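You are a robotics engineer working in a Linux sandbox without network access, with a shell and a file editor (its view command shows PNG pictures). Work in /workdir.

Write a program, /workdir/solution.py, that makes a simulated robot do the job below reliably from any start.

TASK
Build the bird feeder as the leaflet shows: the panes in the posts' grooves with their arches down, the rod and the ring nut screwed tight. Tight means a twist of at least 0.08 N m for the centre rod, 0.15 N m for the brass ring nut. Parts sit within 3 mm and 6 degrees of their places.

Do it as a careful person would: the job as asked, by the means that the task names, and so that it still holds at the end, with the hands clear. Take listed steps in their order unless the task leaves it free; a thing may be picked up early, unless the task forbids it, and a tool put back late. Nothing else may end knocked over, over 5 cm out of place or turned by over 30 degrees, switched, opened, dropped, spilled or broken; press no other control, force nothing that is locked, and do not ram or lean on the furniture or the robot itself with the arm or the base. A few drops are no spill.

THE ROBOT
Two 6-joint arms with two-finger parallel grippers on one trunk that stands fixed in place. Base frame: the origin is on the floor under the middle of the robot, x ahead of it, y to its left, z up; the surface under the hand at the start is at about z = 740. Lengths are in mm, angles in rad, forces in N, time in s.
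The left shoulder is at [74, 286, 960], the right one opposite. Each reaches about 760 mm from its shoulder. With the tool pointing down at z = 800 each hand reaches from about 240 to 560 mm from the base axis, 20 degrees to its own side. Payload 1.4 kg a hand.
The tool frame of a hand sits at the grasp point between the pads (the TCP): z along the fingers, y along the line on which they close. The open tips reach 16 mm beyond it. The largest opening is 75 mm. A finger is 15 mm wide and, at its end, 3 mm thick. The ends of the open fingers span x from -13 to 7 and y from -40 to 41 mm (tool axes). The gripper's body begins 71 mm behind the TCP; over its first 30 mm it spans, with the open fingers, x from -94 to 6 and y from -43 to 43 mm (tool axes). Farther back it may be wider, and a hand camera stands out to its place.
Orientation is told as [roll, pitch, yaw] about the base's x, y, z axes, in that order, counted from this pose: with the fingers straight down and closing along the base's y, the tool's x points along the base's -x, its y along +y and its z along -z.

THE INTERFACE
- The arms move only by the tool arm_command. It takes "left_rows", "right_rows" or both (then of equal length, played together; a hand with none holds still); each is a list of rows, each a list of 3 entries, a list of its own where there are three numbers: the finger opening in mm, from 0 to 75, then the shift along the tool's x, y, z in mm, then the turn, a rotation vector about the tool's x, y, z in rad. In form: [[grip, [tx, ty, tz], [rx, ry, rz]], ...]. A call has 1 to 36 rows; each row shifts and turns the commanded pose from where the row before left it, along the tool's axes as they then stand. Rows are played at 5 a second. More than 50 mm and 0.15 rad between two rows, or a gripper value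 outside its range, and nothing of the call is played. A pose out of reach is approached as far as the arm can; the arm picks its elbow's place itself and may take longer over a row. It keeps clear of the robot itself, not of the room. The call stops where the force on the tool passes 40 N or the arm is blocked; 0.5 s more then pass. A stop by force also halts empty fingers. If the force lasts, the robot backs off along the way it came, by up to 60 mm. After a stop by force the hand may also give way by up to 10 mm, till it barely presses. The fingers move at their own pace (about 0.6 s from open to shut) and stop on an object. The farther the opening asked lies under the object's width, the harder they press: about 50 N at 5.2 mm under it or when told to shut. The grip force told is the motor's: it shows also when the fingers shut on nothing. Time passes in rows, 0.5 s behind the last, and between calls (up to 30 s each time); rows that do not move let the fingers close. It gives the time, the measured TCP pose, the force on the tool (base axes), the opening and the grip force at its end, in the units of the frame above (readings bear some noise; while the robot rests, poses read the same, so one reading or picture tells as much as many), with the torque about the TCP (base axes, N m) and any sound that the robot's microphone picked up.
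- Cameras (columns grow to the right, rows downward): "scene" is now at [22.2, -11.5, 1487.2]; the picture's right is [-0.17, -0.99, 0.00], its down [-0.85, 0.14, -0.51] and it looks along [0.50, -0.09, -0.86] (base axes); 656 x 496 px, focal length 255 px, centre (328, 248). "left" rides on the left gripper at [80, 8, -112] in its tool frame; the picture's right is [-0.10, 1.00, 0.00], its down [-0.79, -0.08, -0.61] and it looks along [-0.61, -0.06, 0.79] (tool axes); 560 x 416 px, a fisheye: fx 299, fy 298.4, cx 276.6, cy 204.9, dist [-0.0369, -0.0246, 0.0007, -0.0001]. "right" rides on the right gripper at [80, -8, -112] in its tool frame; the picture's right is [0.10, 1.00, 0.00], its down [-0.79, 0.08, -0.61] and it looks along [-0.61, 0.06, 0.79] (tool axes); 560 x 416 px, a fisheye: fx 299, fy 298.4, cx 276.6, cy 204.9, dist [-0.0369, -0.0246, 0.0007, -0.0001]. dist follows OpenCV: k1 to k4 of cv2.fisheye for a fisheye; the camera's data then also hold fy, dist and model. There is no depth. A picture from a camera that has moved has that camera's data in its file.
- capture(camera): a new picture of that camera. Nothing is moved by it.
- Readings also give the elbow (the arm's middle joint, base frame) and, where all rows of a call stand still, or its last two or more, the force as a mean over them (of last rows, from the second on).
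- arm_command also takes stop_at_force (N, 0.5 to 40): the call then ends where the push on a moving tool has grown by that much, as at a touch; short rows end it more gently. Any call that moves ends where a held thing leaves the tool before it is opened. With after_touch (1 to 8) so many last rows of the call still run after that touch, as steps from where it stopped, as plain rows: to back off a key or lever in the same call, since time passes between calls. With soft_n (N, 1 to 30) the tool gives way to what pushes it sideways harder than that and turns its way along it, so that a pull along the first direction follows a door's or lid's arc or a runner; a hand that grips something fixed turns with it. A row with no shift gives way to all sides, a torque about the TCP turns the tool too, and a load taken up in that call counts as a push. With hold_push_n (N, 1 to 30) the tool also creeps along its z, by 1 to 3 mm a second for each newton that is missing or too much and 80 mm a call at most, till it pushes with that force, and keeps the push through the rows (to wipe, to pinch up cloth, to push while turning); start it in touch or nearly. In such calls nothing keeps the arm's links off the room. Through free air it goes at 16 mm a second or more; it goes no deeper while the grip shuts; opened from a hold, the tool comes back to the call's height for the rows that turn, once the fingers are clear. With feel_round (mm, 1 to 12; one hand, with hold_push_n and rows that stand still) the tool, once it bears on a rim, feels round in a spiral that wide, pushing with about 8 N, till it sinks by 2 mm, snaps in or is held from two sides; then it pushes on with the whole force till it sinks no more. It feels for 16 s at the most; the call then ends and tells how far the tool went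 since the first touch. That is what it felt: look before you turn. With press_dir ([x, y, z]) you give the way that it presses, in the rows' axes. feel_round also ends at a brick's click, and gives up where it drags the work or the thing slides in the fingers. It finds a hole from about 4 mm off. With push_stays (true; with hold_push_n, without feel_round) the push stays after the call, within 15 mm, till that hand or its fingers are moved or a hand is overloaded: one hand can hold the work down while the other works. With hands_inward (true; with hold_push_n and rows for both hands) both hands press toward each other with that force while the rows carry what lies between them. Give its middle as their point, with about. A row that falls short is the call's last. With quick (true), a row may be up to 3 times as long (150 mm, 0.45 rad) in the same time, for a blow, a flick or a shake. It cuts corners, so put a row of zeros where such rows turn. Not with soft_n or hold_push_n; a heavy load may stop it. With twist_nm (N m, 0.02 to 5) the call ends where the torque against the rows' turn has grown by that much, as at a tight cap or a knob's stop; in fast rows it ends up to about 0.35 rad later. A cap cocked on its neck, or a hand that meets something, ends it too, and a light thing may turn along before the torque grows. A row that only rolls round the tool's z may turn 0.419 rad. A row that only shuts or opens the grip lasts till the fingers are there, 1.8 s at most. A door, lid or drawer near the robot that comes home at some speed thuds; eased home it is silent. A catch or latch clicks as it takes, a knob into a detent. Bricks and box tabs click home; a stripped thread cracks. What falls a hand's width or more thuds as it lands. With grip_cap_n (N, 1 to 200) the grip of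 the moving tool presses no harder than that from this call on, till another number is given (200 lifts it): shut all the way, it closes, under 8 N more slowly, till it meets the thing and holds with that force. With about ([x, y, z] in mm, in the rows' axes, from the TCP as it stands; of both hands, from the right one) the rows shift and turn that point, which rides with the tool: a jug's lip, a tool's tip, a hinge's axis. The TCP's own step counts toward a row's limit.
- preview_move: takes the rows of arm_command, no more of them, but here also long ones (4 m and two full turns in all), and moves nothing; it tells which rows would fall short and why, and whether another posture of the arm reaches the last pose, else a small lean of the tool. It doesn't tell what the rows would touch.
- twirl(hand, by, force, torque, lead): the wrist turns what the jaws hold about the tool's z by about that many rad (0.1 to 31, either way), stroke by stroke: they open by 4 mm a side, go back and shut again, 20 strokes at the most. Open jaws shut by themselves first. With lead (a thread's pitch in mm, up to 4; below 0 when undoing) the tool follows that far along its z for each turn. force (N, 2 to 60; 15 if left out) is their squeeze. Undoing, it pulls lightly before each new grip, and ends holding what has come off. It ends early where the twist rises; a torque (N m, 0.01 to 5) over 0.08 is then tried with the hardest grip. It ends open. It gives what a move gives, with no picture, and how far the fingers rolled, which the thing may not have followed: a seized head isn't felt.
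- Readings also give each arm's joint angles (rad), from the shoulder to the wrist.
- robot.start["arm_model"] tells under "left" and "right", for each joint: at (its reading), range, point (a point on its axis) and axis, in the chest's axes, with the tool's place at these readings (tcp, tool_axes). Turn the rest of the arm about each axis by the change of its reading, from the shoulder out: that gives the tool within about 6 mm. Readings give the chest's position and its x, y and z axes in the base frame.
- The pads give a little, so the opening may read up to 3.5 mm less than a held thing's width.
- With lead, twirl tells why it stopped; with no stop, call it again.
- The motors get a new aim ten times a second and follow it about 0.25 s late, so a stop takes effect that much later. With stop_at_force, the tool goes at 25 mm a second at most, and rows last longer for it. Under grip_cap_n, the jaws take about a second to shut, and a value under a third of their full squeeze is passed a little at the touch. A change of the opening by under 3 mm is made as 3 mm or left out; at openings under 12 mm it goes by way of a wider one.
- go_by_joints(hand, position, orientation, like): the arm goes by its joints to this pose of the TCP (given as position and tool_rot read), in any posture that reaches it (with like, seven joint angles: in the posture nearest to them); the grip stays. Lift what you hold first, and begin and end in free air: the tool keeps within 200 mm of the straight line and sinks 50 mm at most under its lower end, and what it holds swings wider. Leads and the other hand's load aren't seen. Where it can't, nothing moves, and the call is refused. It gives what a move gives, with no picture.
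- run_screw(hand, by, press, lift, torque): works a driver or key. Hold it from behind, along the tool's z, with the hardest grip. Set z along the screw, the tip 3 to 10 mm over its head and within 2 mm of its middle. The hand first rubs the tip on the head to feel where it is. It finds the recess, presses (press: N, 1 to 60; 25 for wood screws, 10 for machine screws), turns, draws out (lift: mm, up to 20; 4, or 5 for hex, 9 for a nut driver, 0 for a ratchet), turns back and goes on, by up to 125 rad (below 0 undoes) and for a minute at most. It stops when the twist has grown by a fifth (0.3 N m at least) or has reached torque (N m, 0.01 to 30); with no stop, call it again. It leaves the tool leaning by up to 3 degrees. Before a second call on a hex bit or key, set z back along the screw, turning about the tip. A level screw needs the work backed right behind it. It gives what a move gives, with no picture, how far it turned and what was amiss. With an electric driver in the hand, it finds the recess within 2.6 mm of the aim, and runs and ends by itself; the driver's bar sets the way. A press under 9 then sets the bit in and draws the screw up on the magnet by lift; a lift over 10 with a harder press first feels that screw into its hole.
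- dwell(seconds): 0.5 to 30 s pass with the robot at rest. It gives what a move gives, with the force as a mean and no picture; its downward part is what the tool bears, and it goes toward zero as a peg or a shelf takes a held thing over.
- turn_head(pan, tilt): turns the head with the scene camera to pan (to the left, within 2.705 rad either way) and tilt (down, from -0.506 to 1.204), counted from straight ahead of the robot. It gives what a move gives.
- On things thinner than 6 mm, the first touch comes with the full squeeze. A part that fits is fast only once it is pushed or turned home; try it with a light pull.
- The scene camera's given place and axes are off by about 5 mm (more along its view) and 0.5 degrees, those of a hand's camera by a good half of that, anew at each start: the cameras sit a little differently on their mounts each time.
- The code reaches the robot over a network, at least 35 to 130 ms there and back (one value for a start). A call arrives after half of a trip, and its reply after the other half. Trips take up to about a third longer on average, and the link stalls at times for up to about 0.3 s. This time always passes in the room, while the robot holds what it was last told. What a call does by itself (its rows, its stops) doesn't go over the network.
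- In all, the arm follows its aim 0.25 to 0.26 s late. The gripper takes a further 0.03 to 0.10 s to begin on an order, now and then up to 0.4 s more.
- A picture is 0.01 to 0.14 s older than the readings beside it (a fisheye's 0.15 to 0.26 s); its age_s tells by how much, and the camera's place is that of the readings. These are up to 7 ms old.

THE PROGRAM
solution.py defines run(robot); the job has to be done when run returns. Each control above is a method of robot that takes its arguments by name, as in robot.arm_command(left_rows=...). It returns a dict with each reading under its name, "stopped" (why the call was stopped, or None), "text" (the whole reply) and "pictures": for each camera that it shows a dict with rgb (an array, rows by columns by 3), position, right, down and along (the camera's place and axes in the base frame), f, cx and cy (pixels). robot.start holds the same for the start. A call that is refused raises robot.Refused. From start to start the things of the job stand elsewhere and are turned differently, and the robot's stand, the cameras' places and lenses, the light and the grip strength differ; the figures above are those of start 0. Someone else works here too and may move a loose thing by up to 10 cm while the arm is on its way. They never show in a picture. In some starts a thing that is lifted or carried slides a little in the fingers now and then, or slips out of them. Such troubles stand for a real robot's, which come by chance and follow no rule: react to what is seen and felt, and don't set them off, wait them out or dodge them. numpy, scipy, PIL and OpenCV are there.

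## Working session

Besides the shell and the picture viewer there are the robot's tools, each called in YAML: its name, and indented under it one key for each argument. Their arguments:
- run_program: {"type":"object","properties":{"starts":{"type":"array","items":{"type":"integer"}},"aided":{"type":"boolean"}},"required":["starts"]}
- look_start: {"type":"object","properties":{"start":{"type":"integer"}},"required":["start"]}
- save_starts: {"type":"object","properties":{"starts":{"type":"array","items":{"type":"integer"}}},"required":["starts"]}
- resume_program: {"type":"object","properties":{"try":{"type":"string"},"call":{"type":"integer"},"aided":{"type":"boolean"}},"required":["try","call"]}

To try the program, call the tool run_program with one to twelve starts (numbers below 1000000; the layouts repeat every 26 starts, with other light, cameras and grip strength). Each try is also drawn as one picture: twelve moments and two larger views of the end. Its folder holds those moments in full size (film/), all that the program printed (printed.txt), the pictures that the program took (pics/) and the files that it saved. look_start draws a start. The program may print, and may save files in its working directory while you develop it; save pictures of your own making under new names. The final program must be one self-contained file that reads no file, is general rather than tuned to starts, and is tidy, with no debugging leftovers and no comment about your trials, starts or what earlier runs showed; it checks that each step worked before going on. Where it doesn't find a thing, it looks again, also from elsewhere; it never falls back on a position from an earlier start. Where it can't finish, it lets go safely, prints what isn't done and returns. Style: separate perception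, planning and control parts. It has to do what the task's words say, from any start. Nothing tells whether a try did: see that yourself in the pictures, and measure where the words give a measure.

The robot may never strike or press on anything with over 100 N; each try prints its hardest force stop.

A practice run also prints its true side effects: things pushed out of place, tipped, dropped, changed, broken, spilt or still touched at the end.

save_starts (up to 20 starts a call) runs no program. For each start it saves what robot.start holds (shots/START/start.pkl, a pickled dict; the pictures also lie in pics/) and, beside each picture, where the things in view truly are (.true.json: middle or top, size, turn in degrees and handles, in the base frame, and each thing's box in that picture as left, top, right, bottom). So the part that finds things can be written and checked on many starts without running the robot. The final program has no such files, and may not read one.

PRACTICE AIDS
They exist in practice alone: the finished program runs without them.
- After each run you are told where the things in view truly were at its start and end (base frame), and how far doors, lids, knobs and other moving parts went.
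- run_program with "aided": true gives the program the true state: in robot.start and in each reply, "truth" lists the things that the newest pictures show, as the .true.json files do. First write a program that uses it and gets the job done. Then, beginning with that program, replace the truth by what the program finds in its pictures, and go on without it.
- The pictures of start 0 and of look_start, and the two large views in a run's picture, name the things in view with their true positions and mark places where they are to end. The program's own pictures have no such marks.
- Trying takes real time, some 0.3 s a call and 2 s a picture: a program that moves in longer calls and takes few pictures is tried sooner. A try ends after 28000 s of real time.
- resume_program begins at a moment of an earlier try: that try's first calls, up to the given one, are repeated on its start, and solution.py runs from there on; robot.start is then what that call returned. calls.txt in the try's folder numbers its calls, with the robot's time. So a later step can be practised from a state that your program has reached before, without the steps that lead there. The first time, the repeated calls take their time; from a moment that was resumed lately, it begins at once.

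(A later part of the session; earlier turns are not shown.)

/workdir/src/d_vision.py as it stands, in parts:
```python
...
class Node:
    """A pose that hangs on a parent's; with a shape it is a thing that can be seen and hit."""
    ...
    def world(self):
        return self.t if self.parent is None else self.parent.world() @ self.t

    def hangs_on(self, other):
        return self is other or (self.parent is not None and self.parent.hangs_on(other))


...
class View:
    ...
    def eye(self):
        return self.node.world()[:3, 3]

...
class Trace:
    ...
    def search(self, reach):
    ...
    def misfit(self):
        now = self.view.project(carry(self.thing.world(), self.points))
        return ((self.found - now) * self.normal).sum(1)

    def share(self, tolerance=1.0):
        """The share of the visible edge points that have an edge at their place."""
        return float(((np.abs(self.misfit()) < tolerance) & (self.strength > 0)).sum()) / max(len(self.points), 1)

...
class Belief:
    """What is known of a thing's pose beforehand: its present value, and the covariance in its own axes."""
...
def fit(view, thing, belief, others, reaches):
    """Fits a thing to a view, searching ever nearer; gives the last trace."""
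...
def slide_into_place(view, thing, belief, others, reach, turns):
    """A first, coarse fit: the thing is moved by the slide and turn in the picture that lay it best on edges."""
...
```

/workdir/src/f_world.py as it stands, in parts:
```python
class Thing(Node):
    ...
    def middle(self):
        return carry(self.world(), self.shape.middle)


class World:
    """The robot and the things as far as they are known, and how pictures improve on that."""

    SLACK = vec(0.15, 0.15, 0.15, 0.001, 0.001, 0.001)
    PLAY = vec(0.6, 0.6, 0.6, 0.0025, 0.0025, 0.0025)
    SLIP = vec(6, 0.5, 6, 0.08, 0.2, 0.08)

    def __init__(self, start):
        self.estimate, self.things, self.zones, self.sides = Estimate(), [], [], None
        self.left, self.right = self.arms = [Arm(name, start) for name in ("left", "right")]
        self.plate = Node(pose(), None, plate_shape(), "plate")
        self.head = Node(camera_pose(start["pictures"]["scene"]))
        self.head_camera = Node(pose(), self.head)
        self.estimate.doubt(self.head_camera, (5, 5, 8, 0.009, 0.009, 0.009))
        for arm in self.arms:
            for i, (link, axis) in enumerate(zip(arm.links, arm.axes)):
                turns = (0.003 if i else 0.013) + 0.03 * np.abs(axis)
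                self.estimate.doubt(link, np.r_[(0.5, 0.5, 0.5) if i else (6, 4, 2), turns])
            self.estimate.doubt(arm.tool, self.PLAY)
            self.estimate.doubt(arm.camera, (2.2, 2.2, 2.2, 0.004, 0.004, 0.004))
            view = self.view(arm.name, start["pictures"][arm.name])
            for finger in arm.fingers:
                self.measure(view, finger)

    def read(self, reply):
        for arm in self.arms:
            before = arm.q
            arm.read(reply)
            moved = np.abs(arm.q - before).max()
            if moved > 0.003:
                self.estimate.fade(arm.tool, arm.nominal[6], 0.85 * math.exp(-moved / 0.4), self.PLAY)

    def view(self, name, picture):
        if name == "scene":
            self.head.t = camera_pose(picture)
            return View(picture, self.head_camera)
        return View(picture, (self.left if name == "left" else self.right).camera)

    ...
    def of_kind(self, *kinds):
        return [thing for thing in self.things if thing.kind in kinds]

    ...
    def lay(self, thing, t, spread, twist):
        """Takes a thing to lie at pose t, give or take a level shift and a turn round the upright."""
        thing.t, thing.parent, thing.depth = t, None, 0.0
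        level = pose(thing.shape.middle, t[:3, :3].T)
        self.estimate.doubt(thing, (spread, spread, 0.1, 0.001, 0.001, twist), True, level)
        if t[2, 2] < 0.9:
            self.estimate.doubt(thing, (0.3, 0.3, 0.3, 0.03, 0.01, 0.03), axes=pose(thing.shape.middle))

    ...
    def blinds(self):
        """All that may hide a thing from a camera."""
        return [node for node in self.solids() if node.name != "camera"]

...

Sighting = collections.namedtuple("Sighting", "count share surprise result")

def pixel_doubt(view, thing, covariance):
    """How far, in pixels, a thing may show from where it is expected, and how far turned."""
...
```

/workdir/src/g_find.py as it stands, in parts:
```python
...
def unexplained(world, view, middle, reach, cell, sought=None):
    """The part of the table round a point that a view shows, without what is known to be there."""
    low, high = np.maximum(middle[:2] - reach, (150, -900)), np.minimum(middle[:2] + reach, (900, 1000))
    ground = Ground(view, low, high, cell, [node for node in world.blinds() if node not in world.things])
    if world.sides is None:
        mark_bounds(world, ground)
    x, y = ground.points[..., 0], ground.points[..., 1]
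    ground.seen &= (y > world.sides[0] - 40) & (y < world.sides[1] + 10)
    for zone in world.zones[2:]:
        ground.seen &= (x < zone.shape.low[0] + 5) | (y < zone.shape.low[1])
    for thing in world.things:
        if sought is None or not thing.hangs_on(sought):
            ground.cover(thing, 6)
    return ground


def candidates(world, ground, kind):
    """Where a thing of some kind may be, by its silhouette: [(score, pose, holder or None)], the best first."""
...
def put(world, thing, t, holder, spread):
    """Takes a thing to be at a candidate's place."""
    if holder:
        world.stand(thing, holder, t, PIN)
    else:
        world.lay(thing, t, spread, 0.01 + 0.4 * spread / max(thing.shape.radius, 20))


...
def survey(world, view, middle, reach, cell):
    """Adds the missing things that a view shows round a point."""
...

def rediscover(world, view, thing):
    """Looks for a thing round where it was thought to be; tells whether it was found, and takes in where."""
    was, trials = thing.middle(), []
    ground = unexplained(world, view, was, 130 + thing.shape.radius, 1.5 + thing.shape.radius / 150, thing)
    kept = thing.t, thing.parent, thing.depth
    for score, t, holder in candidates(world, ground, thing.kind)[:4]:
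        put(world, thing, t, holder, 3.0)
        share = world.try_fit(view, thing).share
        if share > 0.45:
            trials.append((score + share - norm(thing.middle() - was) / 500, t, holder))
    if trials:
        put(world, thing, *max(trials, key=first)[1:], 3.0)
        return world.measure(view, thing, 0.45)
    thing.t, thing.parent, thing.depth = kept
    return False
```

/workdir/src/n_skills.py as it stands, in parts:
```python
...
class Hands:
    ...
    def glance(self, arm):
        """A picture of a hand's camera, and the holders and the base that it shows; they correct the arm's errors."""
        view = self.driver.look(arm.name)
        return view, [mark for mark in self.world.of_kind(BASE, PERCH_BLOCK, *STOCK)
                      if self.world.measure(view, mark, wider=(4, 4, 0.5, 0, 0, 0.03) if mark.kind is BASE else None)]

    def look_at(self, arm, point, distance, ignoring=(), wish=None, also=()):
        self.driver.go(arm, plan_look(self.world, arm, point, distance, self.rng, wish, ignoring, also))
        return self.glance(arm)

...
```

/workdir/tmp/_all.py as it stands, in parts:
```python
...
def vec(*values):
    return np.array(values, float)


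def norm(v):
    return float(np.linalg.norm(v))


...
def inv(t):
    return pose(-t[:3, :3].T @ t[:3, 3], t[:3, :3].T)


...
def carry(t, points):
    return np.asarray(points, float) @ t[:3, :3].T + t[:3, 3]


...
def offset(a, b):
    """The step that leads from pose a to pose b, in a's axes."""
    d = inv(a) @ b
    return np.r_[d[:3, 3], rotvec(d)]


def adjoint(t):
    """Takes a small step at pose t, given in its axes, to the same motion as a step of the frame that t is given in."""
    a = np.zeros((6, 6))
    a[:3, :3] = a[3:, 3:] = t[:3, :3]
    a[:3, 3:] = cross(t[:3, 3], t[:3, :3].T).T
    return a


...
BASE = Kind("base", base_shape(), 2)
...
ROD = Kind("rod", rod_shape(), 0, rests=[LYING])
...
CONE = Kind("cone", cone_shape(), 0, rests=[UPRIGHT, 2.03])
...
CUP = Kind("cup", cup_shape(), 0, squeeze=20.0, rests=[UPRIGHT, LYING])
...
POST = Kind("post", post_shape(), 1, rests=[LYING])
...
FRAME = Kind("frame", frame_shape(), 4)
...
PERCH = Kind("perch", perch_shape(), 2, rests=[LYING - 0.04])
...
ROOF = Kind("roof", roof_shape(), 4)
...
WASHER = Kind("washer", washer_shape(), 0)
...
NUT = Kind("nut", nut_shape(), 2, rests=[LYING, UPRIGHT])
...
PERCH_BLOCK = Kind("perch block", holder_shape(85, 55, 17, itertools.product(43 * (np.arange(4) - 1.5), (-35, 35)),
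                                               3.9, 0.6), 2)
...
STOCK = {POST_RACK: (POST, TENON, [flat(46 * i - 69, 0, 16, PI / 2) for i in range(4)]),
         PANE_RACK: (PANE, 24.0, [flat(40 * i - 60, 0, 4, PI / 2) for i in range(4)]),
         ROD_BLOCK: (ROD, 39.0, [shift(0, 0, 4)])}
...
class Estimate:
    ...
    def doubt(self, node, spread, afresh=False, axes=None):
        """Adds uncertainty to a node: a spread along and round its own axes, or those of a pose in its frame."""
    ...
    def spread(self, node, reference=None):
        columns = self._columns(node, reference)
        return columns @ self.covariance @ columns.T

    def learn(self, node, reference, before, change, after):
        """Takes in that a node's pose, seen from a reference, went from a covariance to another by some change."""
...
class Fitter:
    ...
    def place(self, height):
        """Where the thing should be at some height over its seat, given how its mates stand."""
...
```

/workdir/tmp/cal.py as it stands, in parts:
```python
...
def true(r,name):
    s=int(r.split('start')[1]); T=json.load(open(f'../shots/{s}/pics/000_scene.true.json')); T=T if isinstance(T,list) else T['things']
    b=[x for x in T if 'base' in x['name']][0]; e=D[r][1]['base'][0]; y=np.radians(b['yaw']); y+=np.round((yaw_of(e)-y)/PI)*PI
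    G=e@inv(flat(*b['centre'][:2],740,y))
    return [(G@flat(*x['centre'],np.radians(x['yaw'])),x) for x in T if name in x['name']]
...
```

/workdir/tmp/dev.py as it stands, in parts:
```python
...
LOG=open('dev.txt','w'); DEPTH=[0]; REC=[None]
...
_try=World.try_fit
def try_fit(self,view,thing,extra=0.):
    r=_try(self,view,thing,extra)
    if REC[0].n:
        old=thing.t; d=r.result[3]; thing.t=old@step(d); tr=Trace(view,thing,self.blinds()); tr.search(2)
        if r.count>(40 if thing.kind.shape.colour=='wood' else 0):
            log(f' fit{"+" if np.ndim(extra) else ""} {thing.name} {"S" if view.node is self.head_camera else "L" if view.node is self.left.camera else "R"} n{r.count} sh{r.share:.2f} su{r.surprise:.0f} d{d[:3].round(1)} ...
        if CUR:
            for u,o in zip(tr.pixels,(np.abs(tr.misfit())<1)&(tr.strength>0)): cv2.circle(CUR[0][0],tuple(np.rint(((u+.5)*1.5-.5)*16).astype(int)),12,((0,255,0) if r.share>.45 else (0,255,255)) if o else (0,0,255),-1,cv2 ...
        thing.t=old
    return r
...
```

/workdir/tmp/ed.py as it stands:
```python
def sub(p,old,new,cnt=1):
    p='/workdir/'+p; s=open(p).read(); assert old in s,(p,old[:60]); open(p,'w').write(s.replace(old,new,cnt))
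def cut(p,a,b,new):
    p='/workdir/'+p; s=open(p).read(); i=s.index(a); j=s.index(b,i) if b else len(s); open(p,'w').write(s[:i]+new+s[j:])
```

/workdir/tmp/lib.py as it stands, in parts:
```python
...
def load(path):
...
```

View /workdir/tmp/o.png

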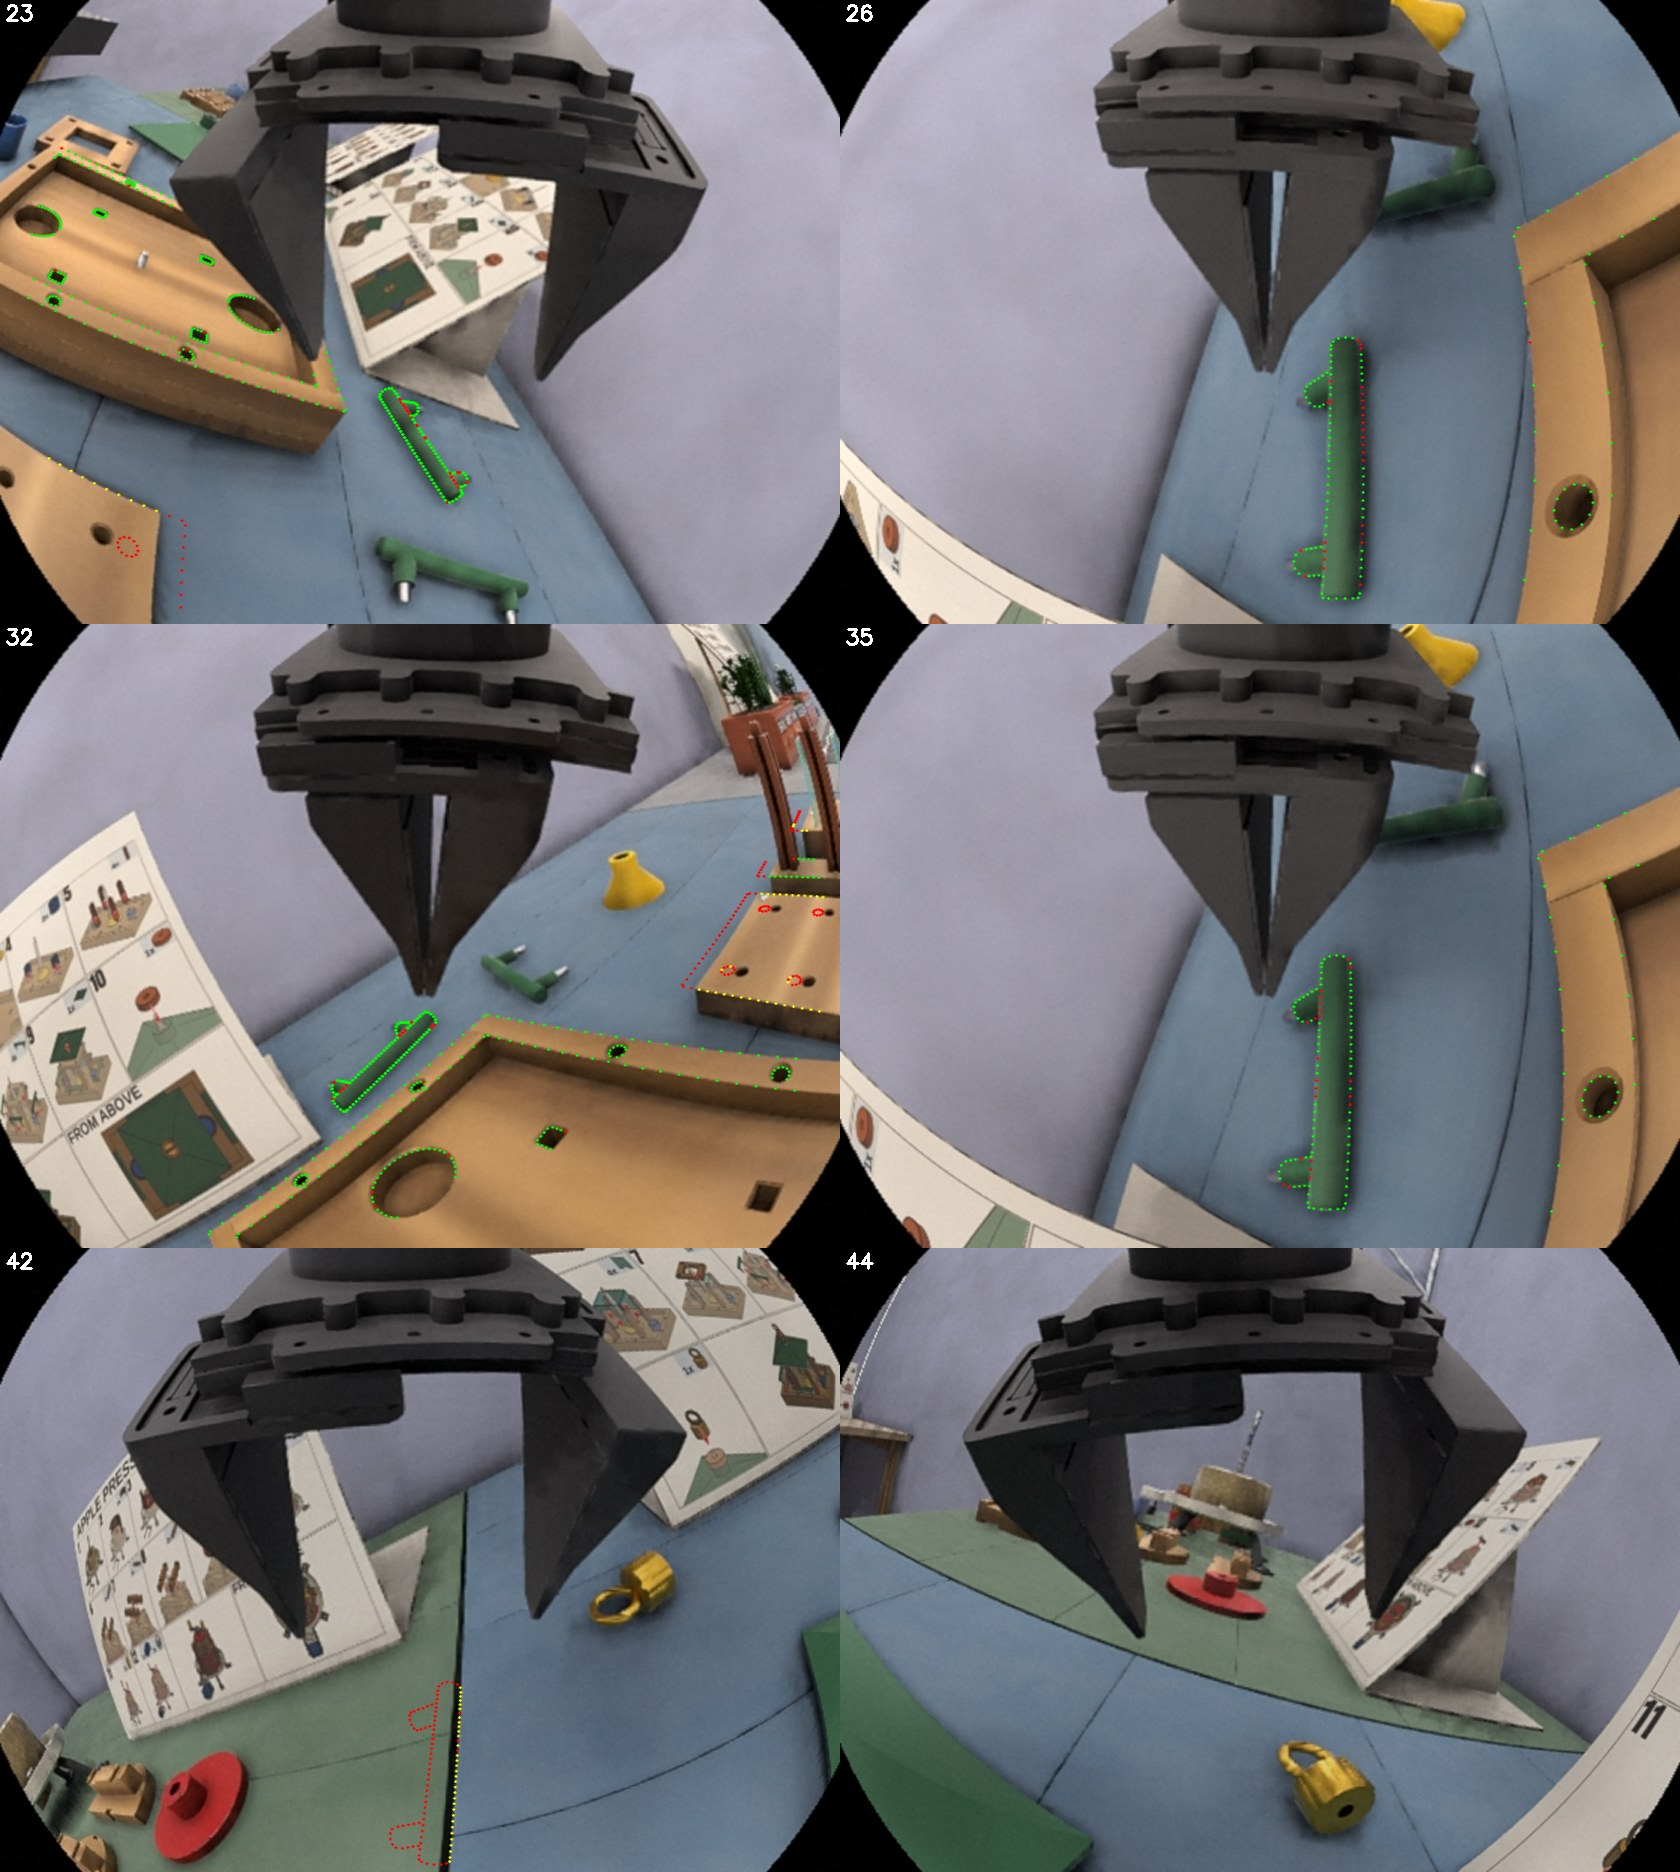

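```bash
cd /workdir; for s in 3 10 9 12 7; do echo == $s; awk '$1+0<=21' runs/020_start$s/dev.txt | grep "fit" | grep -v " sh0.[0-3]" | sed -E 's/^ *([0-9]+) +[0-9.]+ +/\1 /; s/ +/ /g; s/\[ /[/g; s/\.( |\])/\1/g' | cut -c1-100; done
```

```text
== 3
4 fit post rack S n52 sh0.90 su1 d[0.3 0.7 -0.9][-2 3 34]
4 fit pane rack S n43 sh0.88 su3 d[-2.8 8 6.8][-2 0 -24]
4 fit base S n416 sh0.98 su3 d[1.6 -1.5 -1.8][4 5 25]
4 fit perch block S n193 sh0.96 su2 d[4.6 0.5 0.9][-3 -2 20]
4 fit frame S n248 sh0.96 su0 d[3.3 -3.2 -0.1][-0 0 -28]
4 fit roof S n166 sh0.89 su12 d[4 -8.5 -4.2][-2 7 -4]
6 fit base L n374 sh0.96 su1 d[5.5 -9.2 6.4][-24 -18 6]
6 fit perch block L n78 sh0.93 su6 d[1.1 -0.7 0.5][-1 -0 0]
8 fit base L n381 sh0.79 su1 d[0.4 1.2 -0.3][0 -2 3]
10 fit base L n257 sh0.80 su5 d[-1 -1 3.5][-2 -6 6]
10 fit perch block L n48 sh0.87 su2 d[-0 -0 0.4][-2 -1 -0]
12 fit base L n341 sh0.80 su1 d[0.6 -0.2 -0.4][-1 1 1]
15 fit post rack R n47 sh0.62 su0 d[2.7 0.9 -0.5][2 -0 12]
15 fit base R n362 sh0.95 su86 d[1.9 -2.5 -0.9][14 46 -37]
15 fit+ base R n362 sh0.96 su23 d[1.9 -2.4 -1 ][17 46 -37]
15 fit perch block R n106 sh0.48 su3 d[1.6 0.1 -0.5][1 -0 -3]
17 fit base R n235 sh0.68 su5 d[-2.1 -0.6 1.4][6 8 -0]
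17 fit+ base R n234 sh0.67 su3 d[-2 -0.8 1.5][6 7 -2]
19 fit base R n268 sh0.77 su5 d[0.1 0 3.5][8 -12 -4]
21 fit base R n348 sh0.89 su4 d[0.1 -0.8 0.7][3 3 -0]
== 10
4 fit post rack S n51 sh0.88 su0 d[-0.9 2 1.6][-0 -0 29]
4 fit pane rack S n44 sh0.88 su2 d[-5.8 4.7 7.2][-2 -0 2]
4 fit base S n414 sh0.96 su5 d[-0.2 -5.6 -7.9][5 5 17]
4 fit perch block S n193 sh0.97 su2 d[2.5 1.5 0.6][-2 -1 -50]
4 fit frame S n240 sh0.95 su0 d[5.1 2 -0.2][-0 1 -7]
4 fit roof S n166 sh0.90 su9 d[9 -8.3 -4.1][-2 6 5]
6 fit base L n369 sh0.94 su1 d[-0.3 1.7 -1.3][18 6 7]
6 fit perch block L n60 sh0.89 su1 d[0.1 -0.2 0.2][-1 -0 -2]
8 fit base L n393 sh0.88 su1 d[1.5 -0.3 1.4][5 -7 1]
10 fit base L n378 sh0.81 su8 d[2.7 -0.8 0.1][2 -1 2]
12 fit base L n343 sh0.79 su1 d[-0.9 -0.6 -0 ][-1 1 -0]
15 fit post rack R n44 sh0.64 su2 d[7.2 3 10.7][-28 -15 44]
15 fit+ base R n396 sh0.94 su33 d[-0.8 -6.7 -4.5][-50 5 57]
15 fit perch block R n137 sh0.49 su11 d[-3.3 -5 -6.1][-8 -33 43]
17 fit base R n420 sh0.83 su37 d[2.2 -1.5 1.9][1 27 37]
17 fit+ base R n420 sh0.82 su7 d[2.2 -1.5 1.9][1 26 38]
17 fit perch block R n153 sh0.93 su23 d[9.5 1.3 0.7][-2 1 17]
21 fit+ base R n354 sh0.83 su91 d[2.6 -11.8 6.4][-86 -23 19]
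== 9
4 fit post rack S n47 sh0.87 su0 d[-1.2 2.1 3.2][-1 -1 26]
4 fit pane rack S n55 sh0.90 su0 d[-1.7 3.4 2.3][-0 0 -10]
4 fit base S n446 sh0.96 su4 d[-0.3 -6.5 -6.7][-3 -1 0]
4 fit perch block S n196 sh0.97 su3 d[-1.3 -1.3 1.2][-3 -4 -1]
4 fit frame S n240 sh0.94 su0 d[-4 1.4 0.3][1 1 -4]
4 fit roof S n166 sh0.95 su4 d[2.5 3 -1.3][-1 4 -21]
6 fit post rack L n59 sh0.57 su2 d[-17 -12.1 16.5][-37 11 -22]
6 fit base L n394 sh0.81 su457 d[-3.5 -15.5 -2.1][-23 -9 47]
6 fit+ base L n394 sh0.97 su46 d[-3.5 -16 -2.2][-35 -7 53]
8 fit base L n367 sh0.91 su277 d[1.6 -11 -2.9][-18 17 39]
8 fit+ base L n368 sh0.93 su44 d[1.7 -11.2 -2.9][-19 17 41]
8 fit perch block L n191 sh0.52 su39 d[0.2 1.6 -1.9][-51 26 6]
12 fit post rack L n50 sh0.55 su6 d[0.6 -0.7 1.8][-1 -16 -2]
12 fit base L n304 sh0.86 su179 d[0.9 -11 4.9][-25 -22 42]
12 fit+ base L n302 sh0.87 su50 d[0.9 -11 4.9][-24 -21 43]
15 fit post rack R n45 sh0.82 su0 d[6.3 5.6 -2.1][18 -7 8]
15 fit base R n394 sh0.97 su6 d[2.7 2.4 8.2][-6 -21 0]
17 fit base R n356 sh0.92 su6 d[1.2 0.1 3.5][-13 -16 1]
17 fit perch block R n124 sh0.83 su5 d[-0.2 -0.2 0.6][-2 -1 0]
19 fit base R n258 sh0.77 su7 d[-2.2 -1.8 1.3][-11 3 -3]
21 fit base R n369 sh0.90 su4 d[0.8 1.3 -0.3][-2 -1 1]
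== 12
4 fit post rack S n48 sh0.85 su1 d[-1.4 0.7 5.8][-1 -3 25]
4 fit pane rack S n55 sh0.90 su1 d[-5.1 4.2 3.3][-1 1 4]
4 fit base S n413 sh0.95 su3 d[-0.7 4.8 -4.4][4 1 -34]
4 fit perch block S n194 sh0.93 su4 d[-2.3 3.2 2.2][-4 -1 24]
4 fit frame S n240 sh0.93 su2 d[1.5 -2.1 1 ][3 0 -48]
4 fit roof S n166 sh0.85 su3 d[3.6 -4.2 -1.2][-1 4 2]
6 fit base L n388 sh0.95 su5 d[-5.1 0.7 1.1][-10 -4 32]
6 fit perch block L n68 sh0.89 su2 d[0.4 -0.3 0.4][-1 -1 -2]
8 fit base L n371 sh0.93 su2 d[-2.7 -1.1 3.8][-7 14 3]
10 fit base L n192 sh0.71 su6 d[2.7 -0.4 0.5][-0 -4 3]
12 fit base L n285 sh0.75 su3 d[-1.5 -0 -0.1][1 0 2]
12 fit perch block L n44 sh0.80 su1 d[-0.1 -0.1 0.1][0 1 0]
15 fit base R n366 sh0.97 su3 d[6.6 -12.1 12.7][-27 -18 31]
15 fit perch block R n94 sh0.84 su1 d[0.4 -0.2 -0.2][1 0 2]
17 fit base R n376 sh0.83 su8 d[-1.2 -3.3 0.7][-10 -3 -10]
17 fit perch block R n45 sh0.80 su2 d[0.1 -0.4 -0.1][0 -0 1]
19 fit base R n48 sh0.69 su5 d[0.2 -2.8 3.5][-3 -8 -0]
19 fit+ base R n48 sh0.69 su7 d[0.9 -10.3 3 ][-6 -9 7]
21 fit base R n101 sh0.60 su12 d[-2.2 -0.7 1.3][-6 -5 -3]
21 fit+ base R n106 sh0.56 su5 d[-2.2 -3.3 0.7][-5 -5 -5]
== 7
4 fit post rack S n48 sh0.89 su0 d[-2.1 1.3 5.3][-1 -3 7]
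4 fit pane rack S n55 sh0.90 su2 d[-8.7 8.3 4 ][-2 -0 -16]
4 fit base S n429 sh0.94 su2 d[-1.9 2.2 -4.9][4 6 -23]
4 fit perch block S n198 sh0.97 su3 d[-1.4 2.3 1.6][-3 -2 26]
4 fit frame S n237 sh0.94 su0 d[6.5 0.3 -0.1][0 -0 -7]
4 fit roof S n166 sh0.92 su5 d[8.8 3.9 -2.1][-4 4 -24]
6 fit base L n381 sh0.94 su7 d[8.9 15.7 -7.8][64 -36 -17]
6 fit perch block L n101 sh0.94 su2 d[0.4 -0.4 0.6][-2 0 2]
8 fit base L n370 sh0.96 su2 d[2.5 0 -1 ][3 -10 -5]
8 fit perch block L n49 sh0.89 su1 d[0.1 -0.4 -0.1][0 1 -0]
10 fit base L n347 sh0.86 su4 d[0.8 -0.9 -0.6][2 4 0]
10 fit perch block L n81 sh0.90 su2 d[0.1 -0.1 0.4][-1 1 1]
12 fit base L n346 sh0.81 su2 d[0.5 -0.9 -0.8][-0 -1 4]
12 fit perch block L n59 sh0.85 su0 d[0 0 0][0 0 -0]
15 fit post rack R n48 sh0.76 su3 d[5.4 24.1 2.4][60 -21 29]
15 fit base R n389 sh0.94 su8 d[-5.8 2.3 -8.3][-5 9 8]
15 fit perch block R n134 sh0.95 su1 d[0 -0.1 -0.2][1 -1 1]
17 fit post rack R n42 sh0.79 su2 d[0.1 -0.1 -1.1][-8 7 2]
17 fit base R n410 sh0.79 su12 d[3.6 2 6.6][1 -19 -5]
17 fit perch block R n154 sh0.94 su1 d[-0.3 -0.1 0.1][-1 0 -1]
19 fit base R n183 sh0.70 su4 d[-2.1 -0.4 0.4][-7 8 -0]
21 fit base R n367 sh0.88 su7 d[1.4 1.5 0.6][-2 -1 0]
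```

```bash
cd /workdir/tmp; cat > e.py <<'E'
from ed import *
cut('src/f_world.py','            for i, (link, axis) in enumerate(zip(arm.links','            self.estimate.doubt(arm.tool, self.PLAY)','''            self.doubt_links(arm)
''')
sub('src/f_world.py','''    def read(self, reply):''','''    def doubt_links(self, arm, share=1.0):
        for i, (link, axis) in enumerate(zip(arm.links, arm.axes)):
            turns = (0.003 if i else 0.013) + 0.03 * np.abs(axis)
            self.estimate.doubt(link, share * np.r_[(0.5, 0.5, 0.5) if i else (6, 4, 2), turns])

    def read(self, reply):''')
cut('src/f_world.py','    def try_fit(self','Sighting = collections','''    def try_fit(self, view, thing, extra=0.0, start=None):
        """Fits a thing in a view, within what is known of it and an extra covariance: gives a Sighting.

        With start, a pose at which it already lies on its edges, there is no wide search.
        """
        others = self.blinds()
        before = self.estimate.spread(thing, view.node) + np.diag(self.SLACK ** 2) + extra
        belief = Belief(thing, before)
        reach, twist = pixel_doubt(view, thing, before)
        if start is not None:
            thing.t, reach = start, 0
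        elif reach > 4:
            turns = np.linspace(-twist, twist, 2 * int(twist / 0.03) + 1) if twist > 0.03 else (0.0,)
            slide_into_place(view, thing, belief, others, min(round(reach), 36), turns)
        trace = fit(view, thing, belief, others, (7, 5, 3, 2) if reach > 8 else (4, 3, 2))
        change = offset(belief.mean, thing.t)
        thing.t = belief.mean
        return Sighting(len(trace.points), trace.share(), change @ belief.weight @ change, reach,
                        (thing, view.node, before, change, belief.covariance))

    def measure(self, view, thing, least=0.5, wider=None, axes=None, start=None):
        """Improves the estimate by a thing's edges in a view; tells whether the thing was seen.

        With wider, a spread along and round its axes or those of a pose in its frame, it may have moved unnoticed.
        """
        seen = self.try_fit(view, thing, start=start)
        if wider is not None and seen.count > 20 and (seen.share < 0.7 or seen.surprise > 20):
            root = (np.eye(6) if axes is None else adjoint(axes)) * wider
            moved = self.try_fit(view, thing, root @ root.T)
            if moved.share > max(least, seen.share + (-0.05 if seen.surprise > 20 else 0.15)) and moved.surprise < 30:
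                self.estimate.doubt(thing, wider, axes=axes)
                seen = moved
        if seen.share < least or seen.surprise > 40:
            return False
        self.estimate.learn(*seen.result)
        return True

    def measure_held(self, view, thing):
        return self.measure(view, thing, 0.4, self.SLIP, inv(thing.t))

    def take_bearings(self, view, arm):
        """Corrects an arm's errors by the base and the holders that its camera shows; gives those."""
        marks = self.of_kind(BASE)
        if marks and not self.measure(view, marks[0], wider=self.NUDGE):
            seen = self.try_fit(view, marks[0], np.diag(self.ASTRAY ** 2))
            if seen.count > 150 and seen.share > 0.75:
                self.doubt_links(arm, 0.5)
                self.estimate.doubt(marks[0], self.NUDGE)
            if seen.count <= 150 or seen.share <= 0.75 or not self.measure(view, marks[0]):
                marks = []
        for holder in sorted(self.of_kind(PERCH_BLOCK, *STOCK), key=lambda thing: -len(thing.shape.edges)):
            seen = self.try_fit(view, holder)
            plain = seen.share > 0.6 if seen.reach < 8 else seen.share > 0.8 and (seen.count > 90 or marks)
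            if plain and seen.surprise < 25:
                self.estimate.learn(*seen.result)
                marks.append(holder)
        return marks


''')
sub('src/f_world.py','"count share surprise result"','"count share surprise reach result"')
sub('src/f_world.py','''    SLIP = vec(6, 0.5, 6, 0.08, 0.2, 0.08)
''','''    SLIP = vec(6, 0.5, 6, 0.08, 0.2, 0.08)
    NUDGE = vec(4, 4, 0.5, 0, 0, 0.03)
    ASTRAY = vec(10, 10, 10, 0.04, 0.04, 0.04)
''')
sub('src/d_vision.py','''        """The share of the visible edge points that have an edge at their place."""
        return float(((np.abs(self.misfit()) < tolerance) & (self.strength > 0)).sum()) / max(len(self.points), 1)''','''        """The share of the visible edge points that have an edge at their place; a few points count for less."""
        return float(((np.abs(self.misfit()) < tolerance) & (self.strength > 0)).sum()) / (len(self.points) + 6)''')
cut('src/n_skills.py','        return view, [mark for mark','    def look_at(','''        return view, self.world.take_bearings(view, arm)

''')
cut('src/g_find.py','def rediscover(',None,'''def rediscover(world, view, thing):
    """Looks for a thing round where it was thought to be; tells whether it was found, and takes in where."""
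    was, trials = thing.middle(), []
    ground = unexplained(world, view, was, 130 + thing.shape.radius, 1.5 + thing.shape.radius / 150, thing)
    others = [node for node in world.blinds() if not node.hangs_on(thing)]
    for score, t, holder in candidates(world, ground, thing.kind)[:4]:
        t = min(t @ thing.kind.spins, key=lambda each: norm(offset(thing.t, each)[3:]))
        double = Node(t, holder, thing.shape)
        belief = Belief(double, np.diag(vec(4, 4, 4, 0.05, 0.05, 0.05) ** 2))
        share = fit(view, double, belief, others + [double], (7, 5, 3, 2)).share()
        if share > 0.45:
            trials.append((score + share - norm(carry(double.world(), thing.shape.middle) - was) / 500, t, double))
    if not trials:
        return False
    _, t, double = max(trials, key=first)
    if thing.parent is double.parent and world.try_fit(view, thing, start=double.t).surprise < 12:
        if world.measure(view, thing, 0.45, start=double.t):
            return True
    put(world, thing, t, double.parent, 20.0)
    return world.measure(view, thing, 0.45, start=double.t)
''')
sub('src/g_find.py','world.lay(thing, t, spread, 0.01 + 0.4 * spread / max(thing.shape.radius, 20))','world.lay(thing, t, spread, 0.01 + 4 / max(thing.shape.radius, 20))')
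sub('src/g_find.py','(y < world.sides[1] + 10)','(y < world.sides[1] - 8)')
sub('tmp/dev.py','''def try_fit(self,view,thing,extra=0.):
    r=_try(self,view,thing,extra)''','''def try_fit(self,view,thing,extra=0.,start=None):
    r=_try(self,view,thing,extra,start)''')
E
python3 e.py; cat > r1.py <<'E'
from lib import *
import json
def truth(s):
    out={}
    for f in glob.glob(f'/workdir/shots/{s}/pics/*.true.json'):
        for t in json.load(open(f))['things']:
            if 'centre' in t: out[(t['name'],tuple(t['centre']))]=t
    return list(out.values())
_try=World.try_fit; LOG=[]
def tf(self,view,thing,extra=0.,start=None):
    r=_try(self,view,thing,extra,start); LOG.append((thing,r,np.ndim(extra))); return r
World.try_fit=tf
if __name__=='__main__':
  for s in map(int,sys.argv[1:]):
    L=load(f'020_start{s}'); W=World(L[0][2]); T=truth(s); print('==',s)
    for i,(n,kw,r,tag) in enumerate(L):
        if 'left_position' in r: W.read(r)
        if n!='capture' or i>27: continue
        v=W.view(kw['camera'],r['pictures'][kw['camera']]); LOG.clear()
        if kw['camera']=='scene':
            if i<6: survey(W,v,vec(500,0,740),1000,2.5)
            continue
        marks=W.take_bearings(v,W.left if kw['camera']=='left' else W.right)
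        print(i,kw['camera'][0],'; '.join(f"{t.name}{'+'*e} n{x.count} sh{x.share:.2f} su{x.surprise:.0f} r{x.reach:.0f}{'' if t in marks else ' NO'}" for t,x,e in LOG if x.count>40))
    for t in W.things:
        if t.kind in (BASE,ROOF,FRAME,POST,PERCH,CUP,CONE,NUT,WASHER,ROD):
            e=min((t.middle()-x['centre'] for x in T),key=norm); print(f'{t.name}{e.round()}',end=' ')
    print()
E
python3 r1.py 3 10 9 12
```

```text
== 3
6 l base n376 sh0.08 su1 r91 NO; base++ n376 sh0.08 su1 r91 NO; base++ n376 sh0.08 su0 r96 NO; perch block n78 sh0.00 su1 r88 NO
8 l base n386 sh0.10 su1 r102 NO; base++ n386 sh0.10 su1 r102 NO; base++ n386 sh0.10 su0 r108 NO
10 l base n257 sh0.04 su1 r122 NO; base++ n257 sh0.04 su1 r123 NO; base++ n257 sh0.04 su0 r129 NO; perch block n63 sh0.00 su5 r114 NO
12 l base n349 sh0.02 su2 r128 NO; base++ n349 sh0.02 su2 r129 NO; base++ n349 sh0.02 su0 r136 NO; perch block n73 sh0.00 su3 r90 NO
15 r base n365 sh0.15 su3 r89 NO; base++ n365 sh0.15 su3 r90 NO; base++ n365 sh0.15 su1 r94 NO; perch block n118 sh0.23 su2 r74 NO; post rack n44 sh0.00 su1 r61 NO
17 r base n234 sh0.06 su4 r97 NO; base++ n234 sh0.06 su4 r98 NO; base++ n234 sh0.06 su2 r104 NO
19 r base n266 sh0.05 su2 r147 NO; base++ n266 sh0.05 su2 r148 NO; base++ n261 sh0.06 su1 r157 NO
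21 r base n349 sh0.12 su4 r113 NO; base++ n349 sh0.12 su3 r114 NO; base++ n349 sh0.12 su1 r122 NO
23 r base n222 sh0.08 su4 r79 NO; base++ n222 sh0.08 su3 r80 NO; base++ n222 sh0.08 su1 r85 NO
26 r 
post[-2. -1.  0.] post[-2. -1.  0.] post[-2. -1. -0.] post[-2. -1. -0.] base[-2. -2.  1.] frame[-6.  1.  0.] rod[   2. -102.   44.] roof[ 83. 188.  25.] cone[-11.   3.  -0.] perch[-8. -2.  0.] perch[-9. -0.  0.] perch[-7. -2.  0.] perch[-6. -3.  0.] cup[142.  49.  11.] cup[-2.  4. -0.] washer[227. 156.  -1.] nut[249. 306.   6.] 
== 10
6 l base n369 sh0.11 su0 r96 NO; base++ n369 sh0.11 su0 r96 NO; base++ n369 sh0.11 su0 r101 NO; perch block n59 sh0.38 su0 r79 NO
8 l base n388 sh0.14 su0 r90 NO; base++ n388 sh0.13 su0 r90 NO; base++ n388 sh0.14 su0 r95 NO
10 l base n383 sh0.05 su1 r109 NO; base++ n383 sh0.05 su0 r109 NO; base++ n383 sh0.05 su0 r115 NO
12 l base n343 sh0.00 su0 r140 NO; base++ n343 sh0.00 su0 r141 NO; base++ n344 sh0.00 su0 r148 NO
15 r base n394 sh0.08 su9 r89 NO; base++ n394 sh0.08 su7 r90 NO; base++ n394 sh0.08 su4 r95 NO; perch block n110 sh0.00 su8 r67 NO; post rack n41 sh0.00 su2 r57 NO
17 r base n415 sh0.01 su7 r96 NO; base++ n415 sh0.01 su6 r97 NO; base++ n415 sh0.01 su3 r103 NO; perch block n178 sh0.01 su7 r51 NO; post rack n41 sh0.00 su5 r43 NO
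19 r base n189 sh0.01 su5 r155 NO; base++ n184 sh0.01 su4 r156 NO; base++ n190 sh0.01 su3 r165 NO
21 r base n356 sh0.01 su14 r125 NO; base++ n356 sh0.01 su11 r125 NO; base++ n356 sh0.01 su5 r133 NO
23 r base n257 sh0.00 su9 r58 NO; base++ n257 sh0.00 su9 r58 NO; base++ n257 sh0.00 su5 r62 NO; perch block n55 sh0.00 su7 r83 NO
26 r 
post[-0.  1. -0.] post[-0.  0. -0.] post[-0.  0.  0.] post[-0.  0.  0.] base[ 1. -2.  0.] frame[ 2. -2. -0.] rod[   5. -102.   44.] roof[-41. 234.  25.] cone[-0. -4. -0.] perch[ 1. -6.  0.] perch[-0. -2.  0.] perch[-1. -4.  0.] perch[-3. -1.  0.] cup[ 88. 273.  11.] cup[-1. -4. -0.] nut[146.  48.  16.] 
== 9
6 l base n393 sh0.01 su4 r77 NO; base++ n393 sh0.01 su3 r78 NO; base++ n393 sh0.01 su1 r83 NO; perch block n189 sh0.00 su3 r72 NO; post rack n58 sh0.00 su1 r68 NO
8 l base n374 sh0.04 su4 r83 NO; base++ n374 sh0.04 su3 r84 NO; base++ n377 sh0.03 su2 r91 NO; perch block n197 sh0.01 su3 r83 NO
10 l base n148 sh0.00 su3 r141 NO; base++ n141 sh0.00 su3 r142 NO; base++ n142 sh0.00 su1 r152 NO
12 l base n301 sh0.02 su5 r117 NO; base++ n301 sh0.03 su3 r119 NO; base++ n301 sh0.02 su2 r129 NO; perch block n112 sh0.03 su4 r95 NO; post rack n41 sh0.00 su1 r81 NO
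15 r base n391 sh0.08 su1 r80 NO; base++ n392 sh0.08 su1 r81 NO; base++ n391 sh0.08 su0 r86 NO; post rack n41 sh0.00 su1 r58 NO
17 r base n359 sh0.09 su2 r89 NO; base++ n359 sh0.09 su1 r90 NO; base++ n359 sh0.09 su1 r96 NO; perch block n106 sh0.02 su1 r48 NO
19 r base n258 sh0.00 su2 r138 NO; base++ n258 sh0.00 su2 r139 NO; base++ n258 sh0.00 su1 r147 NO
21 r base n370 sh0.03 su3 r118 NO; base++ n370 sh0.03 su3 r119 NO; base++ n370 sh0.03 su1 r128 NO
23 r base n145 sh0.05 su2 r45 NO; base++ n145 sh0.05 su2 r46 NO; base++ n145 sh0.05 su1 r49 NO; perch block n197 sh0.23 su3 r72 NO; post rack n43 sh0.12 su0 r75 NO
post[-3.  4.  0.] post[-3.  4.  0.] post[-3.  4.  0.] post[-3.  5.  0.] base[-1.  3.  0.] frame[0. 4. 0.] rod[  5. -99.  44.] roof[-130.  209.   25.] cone[ 1.  3. -0.] perch[1. 3. 0.] perch[2. 1. 0.] perch[2. 4. 0.] perch[3. 3. 0.] cup[ 60. 128.  12.] cup[ 3.  5. -0.] washer[114. 232.  -1.] nut[180.  92.   6.] 
== 12
6 l base n390 sh0.13 su0 r90 NO; base++ n390 sh0.13 su0 r91 NO; base++ n390 sh0.14 su0 r96 NO; perch block n68 sh0.24 su1 r74 NO
8 l base n370 sh0.15 su3 r94 NO; base++ n370 sh0.15 su3 r94 NO; base++ n370 sh0.15 su1 r100 NO
10 l base n195 sh0.00 su2 r151 NO; base++ n195 sh0.00 su2 r152 NO; base++ n192 sh0.00 su0 r161 NO
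12 l base n285 sh0.11 su2 r131 NO; base++ n285 sh0.10 su2 r131 NO; base++ n285 sh0.11 su1 r138 NO; perch block n101 sh0.00 su6 r104 NO
15 r base n359 sh0.10 su1 r100 NO; base++ n359 sh0.10 su1 r101 NO; base++ n359 sh0.10 su1 r105 NO; perch block n102 sh0.03 su1 r83 NO
17 r base n378 sh0.13 su1 r104 NO; base++ n378 sh0.13 su0 r105 NO; base++ n378 sh0.13 su0 r110 NO; perch block n45 sh0.04 su1 r190 NO
19 r base n48 sh0.00 su2 r100 NO; base++ n48 sh0.00 su1 r100 NO; base++ n48 sh0.00 su1 r104 NO
21 r base n110 sh0.00 su3 r104 NO; base++ n109 sh0.00 su3 r105 NO; base++ n109 sh0.00 su2 r110 NO
23 r base n114 sh0.01 su2 r124 NO; base++ n114 sh0.01 su2 r124 NO; base++ n114 sh0.00 su1 r130 NO; perch block n60 sh0.00 su2 r163 NO
post[ 1.  6. -0.] post[1. 6. 0.] post[1. 6. 0.] post[1. 6. 0.] base[8. 3. 0.] frame[4. 6. 0.] rod[   6. -101.   44.] roof[-23. 200.  25.] cone[ 2. -0. -0.] perch[7. 0. 0.] perch[3. 3. 0.] perch[3. 3. 0.] perch[5. 1. 0.] cup[ 8.  6. -0.] cup[-112.    4.   11.] washer[152. 244.  -1.] nut[162.  42.   6.] 
```

```bash
cd /workdir/tmp; cat > e.py <<'E'
from ed import *
sub('src/f_world.py','''        change = offset(belief.mean, thing.t)
        thing.t = belief.mean
        return Sighting(len(trace.points), trace.share(),''','''        share, change = trace.share(), offset(belief.mean, thing.t)
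        thing.t = belief.mean
        return Sighting(len(trace.points), share,''')
sub('tmp/r1.py',"print(f'{t.name}{e.round()}',end=' ')","print(f'{t.name}{e[:2].round()}',end=' ') if norm(e)<30 and t is W.of_kind(t.kind)[0] else 0")
E
python3 e.py; python3 r1.py 3 10 9 12 | sed 's/perch block/pb/g; s/post rack/pr/g; s/pane rack/nr/g'
```

```text
== 3
6 l base n374 sh0.96 su1 r90; pb n78 sh0.93 su6 r2
8 l base n381 sh0.79 su1 r8
10 l base n257 sh0.80 su5 r10; pb n48 sh0.87 su2 r1
12 l base n341 sh0.80 su1 r4
15 r base n362 sh0.96 su5 r87; pb n114 sh0.94 su3 r1; pr n48 sh0.69 su4 r1
17 r base n235 sh0.68 su4 r7; base++ n234 sh0.67 su2 r16
19 r base n268 sh0.77 su6 r12
21 r base n348 sh0.89 su3 r4
23 r base n224 sh0.94 su10 r4
26 r 
post[-4.  1.] base[-4.  1.] frame[-3.  1.] cone[-11.   3.] perch[-8. -2.] 
== 10
6 l base n369 sh0.94 su0 r96; pb n60 sh0.89 su1 r2
8 l base n393 sh0.88 su1 r14
10 l base n378 sh0.81 su8 r4
12 l base n342 sh0.79 su1 r5
15 r base n396 sh0.94 su9 r88; pb n135 sh0.95 su2 r1; pr n50 sh0.73 su1 r2
17 r base n420 sh0.82 su6 r14; pb n155 sh0.92 su3 r1; pr n46 sh0.85 su1 r1
19 r base n211 sh0.75 su6 r7
21 r base n354 sh0.83 su7 r4
23 r base n266 sh0.83 su6 r4
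26 r 
post[-3.  0.] base[ 0. -2.] frame[ 2. -2.] cone[-0. -4.] perch[ 1. -6.] 
== 9
6 l base n394 sh0.96 su4 r76; pb n189 sh0.96 su6 r1; pr n59 sh0.86 su0 r1
8 l base n368 sh0.93 su2 r14; pb n197 sh0.96 su1 r1
10 l base n141 sh0.63 su5 r11; base++ n141 sh0.60 su2 r24
12 l base n302 sh0.88 su3 r5; pb n96 sh0.94 su3 r1; pr n41 sh0.83 su2 r1
15 r base n394 sh0.97 su1 r79; pr n45 sh0.82 su1 r1
17 r base n356 sh0.93 su1 r12; pb n123 sh0.84 su2 r1
19 r base n258 sh0.77 su6 r9
21 r base n369 sh0.90 su4 r4
23 r base n134 sh0.94 su10 r4; pb n195 sh0.97 su25 r1; pr n57 sh0.90 su10 r1
post[-6.  1.] base[-5.  1.] frame[-4.  1.] cone[1. 3.] perch[1. 3.] 
== 12
6 l base n388 sh0.95 su5 r84; pb n68 sh0.89 su2 r2
8 l base n371 sh0.93 su2 r14
10 l base n192 sh0.71 su6 r8
12 l base n285 sh0.75 su3 r5; pb n44 sh0.80 su1 r1
15 r base n366 sh0.96 su4 r98; pb n94 sh0.84 su1 r1
17 r base n376 sh0.84 su7 r5; pb n45 sh0.82 su3 r3
19 r base n48 sh0.69 su5 r12; base++ n48 sh0.69 su6 r16
21 r base n99 sh0.58 su12 r3; base++ n103 sh0.56 su6 r14
23 r base n115 sh0.91 su8 r5; pb n60 sh0.89 su3 r3
post[2. 4.] base[1. 3.] frame[0. 4.] cone[ 2. -0.] perch[2. 4.] cup[8. 6.] 
```

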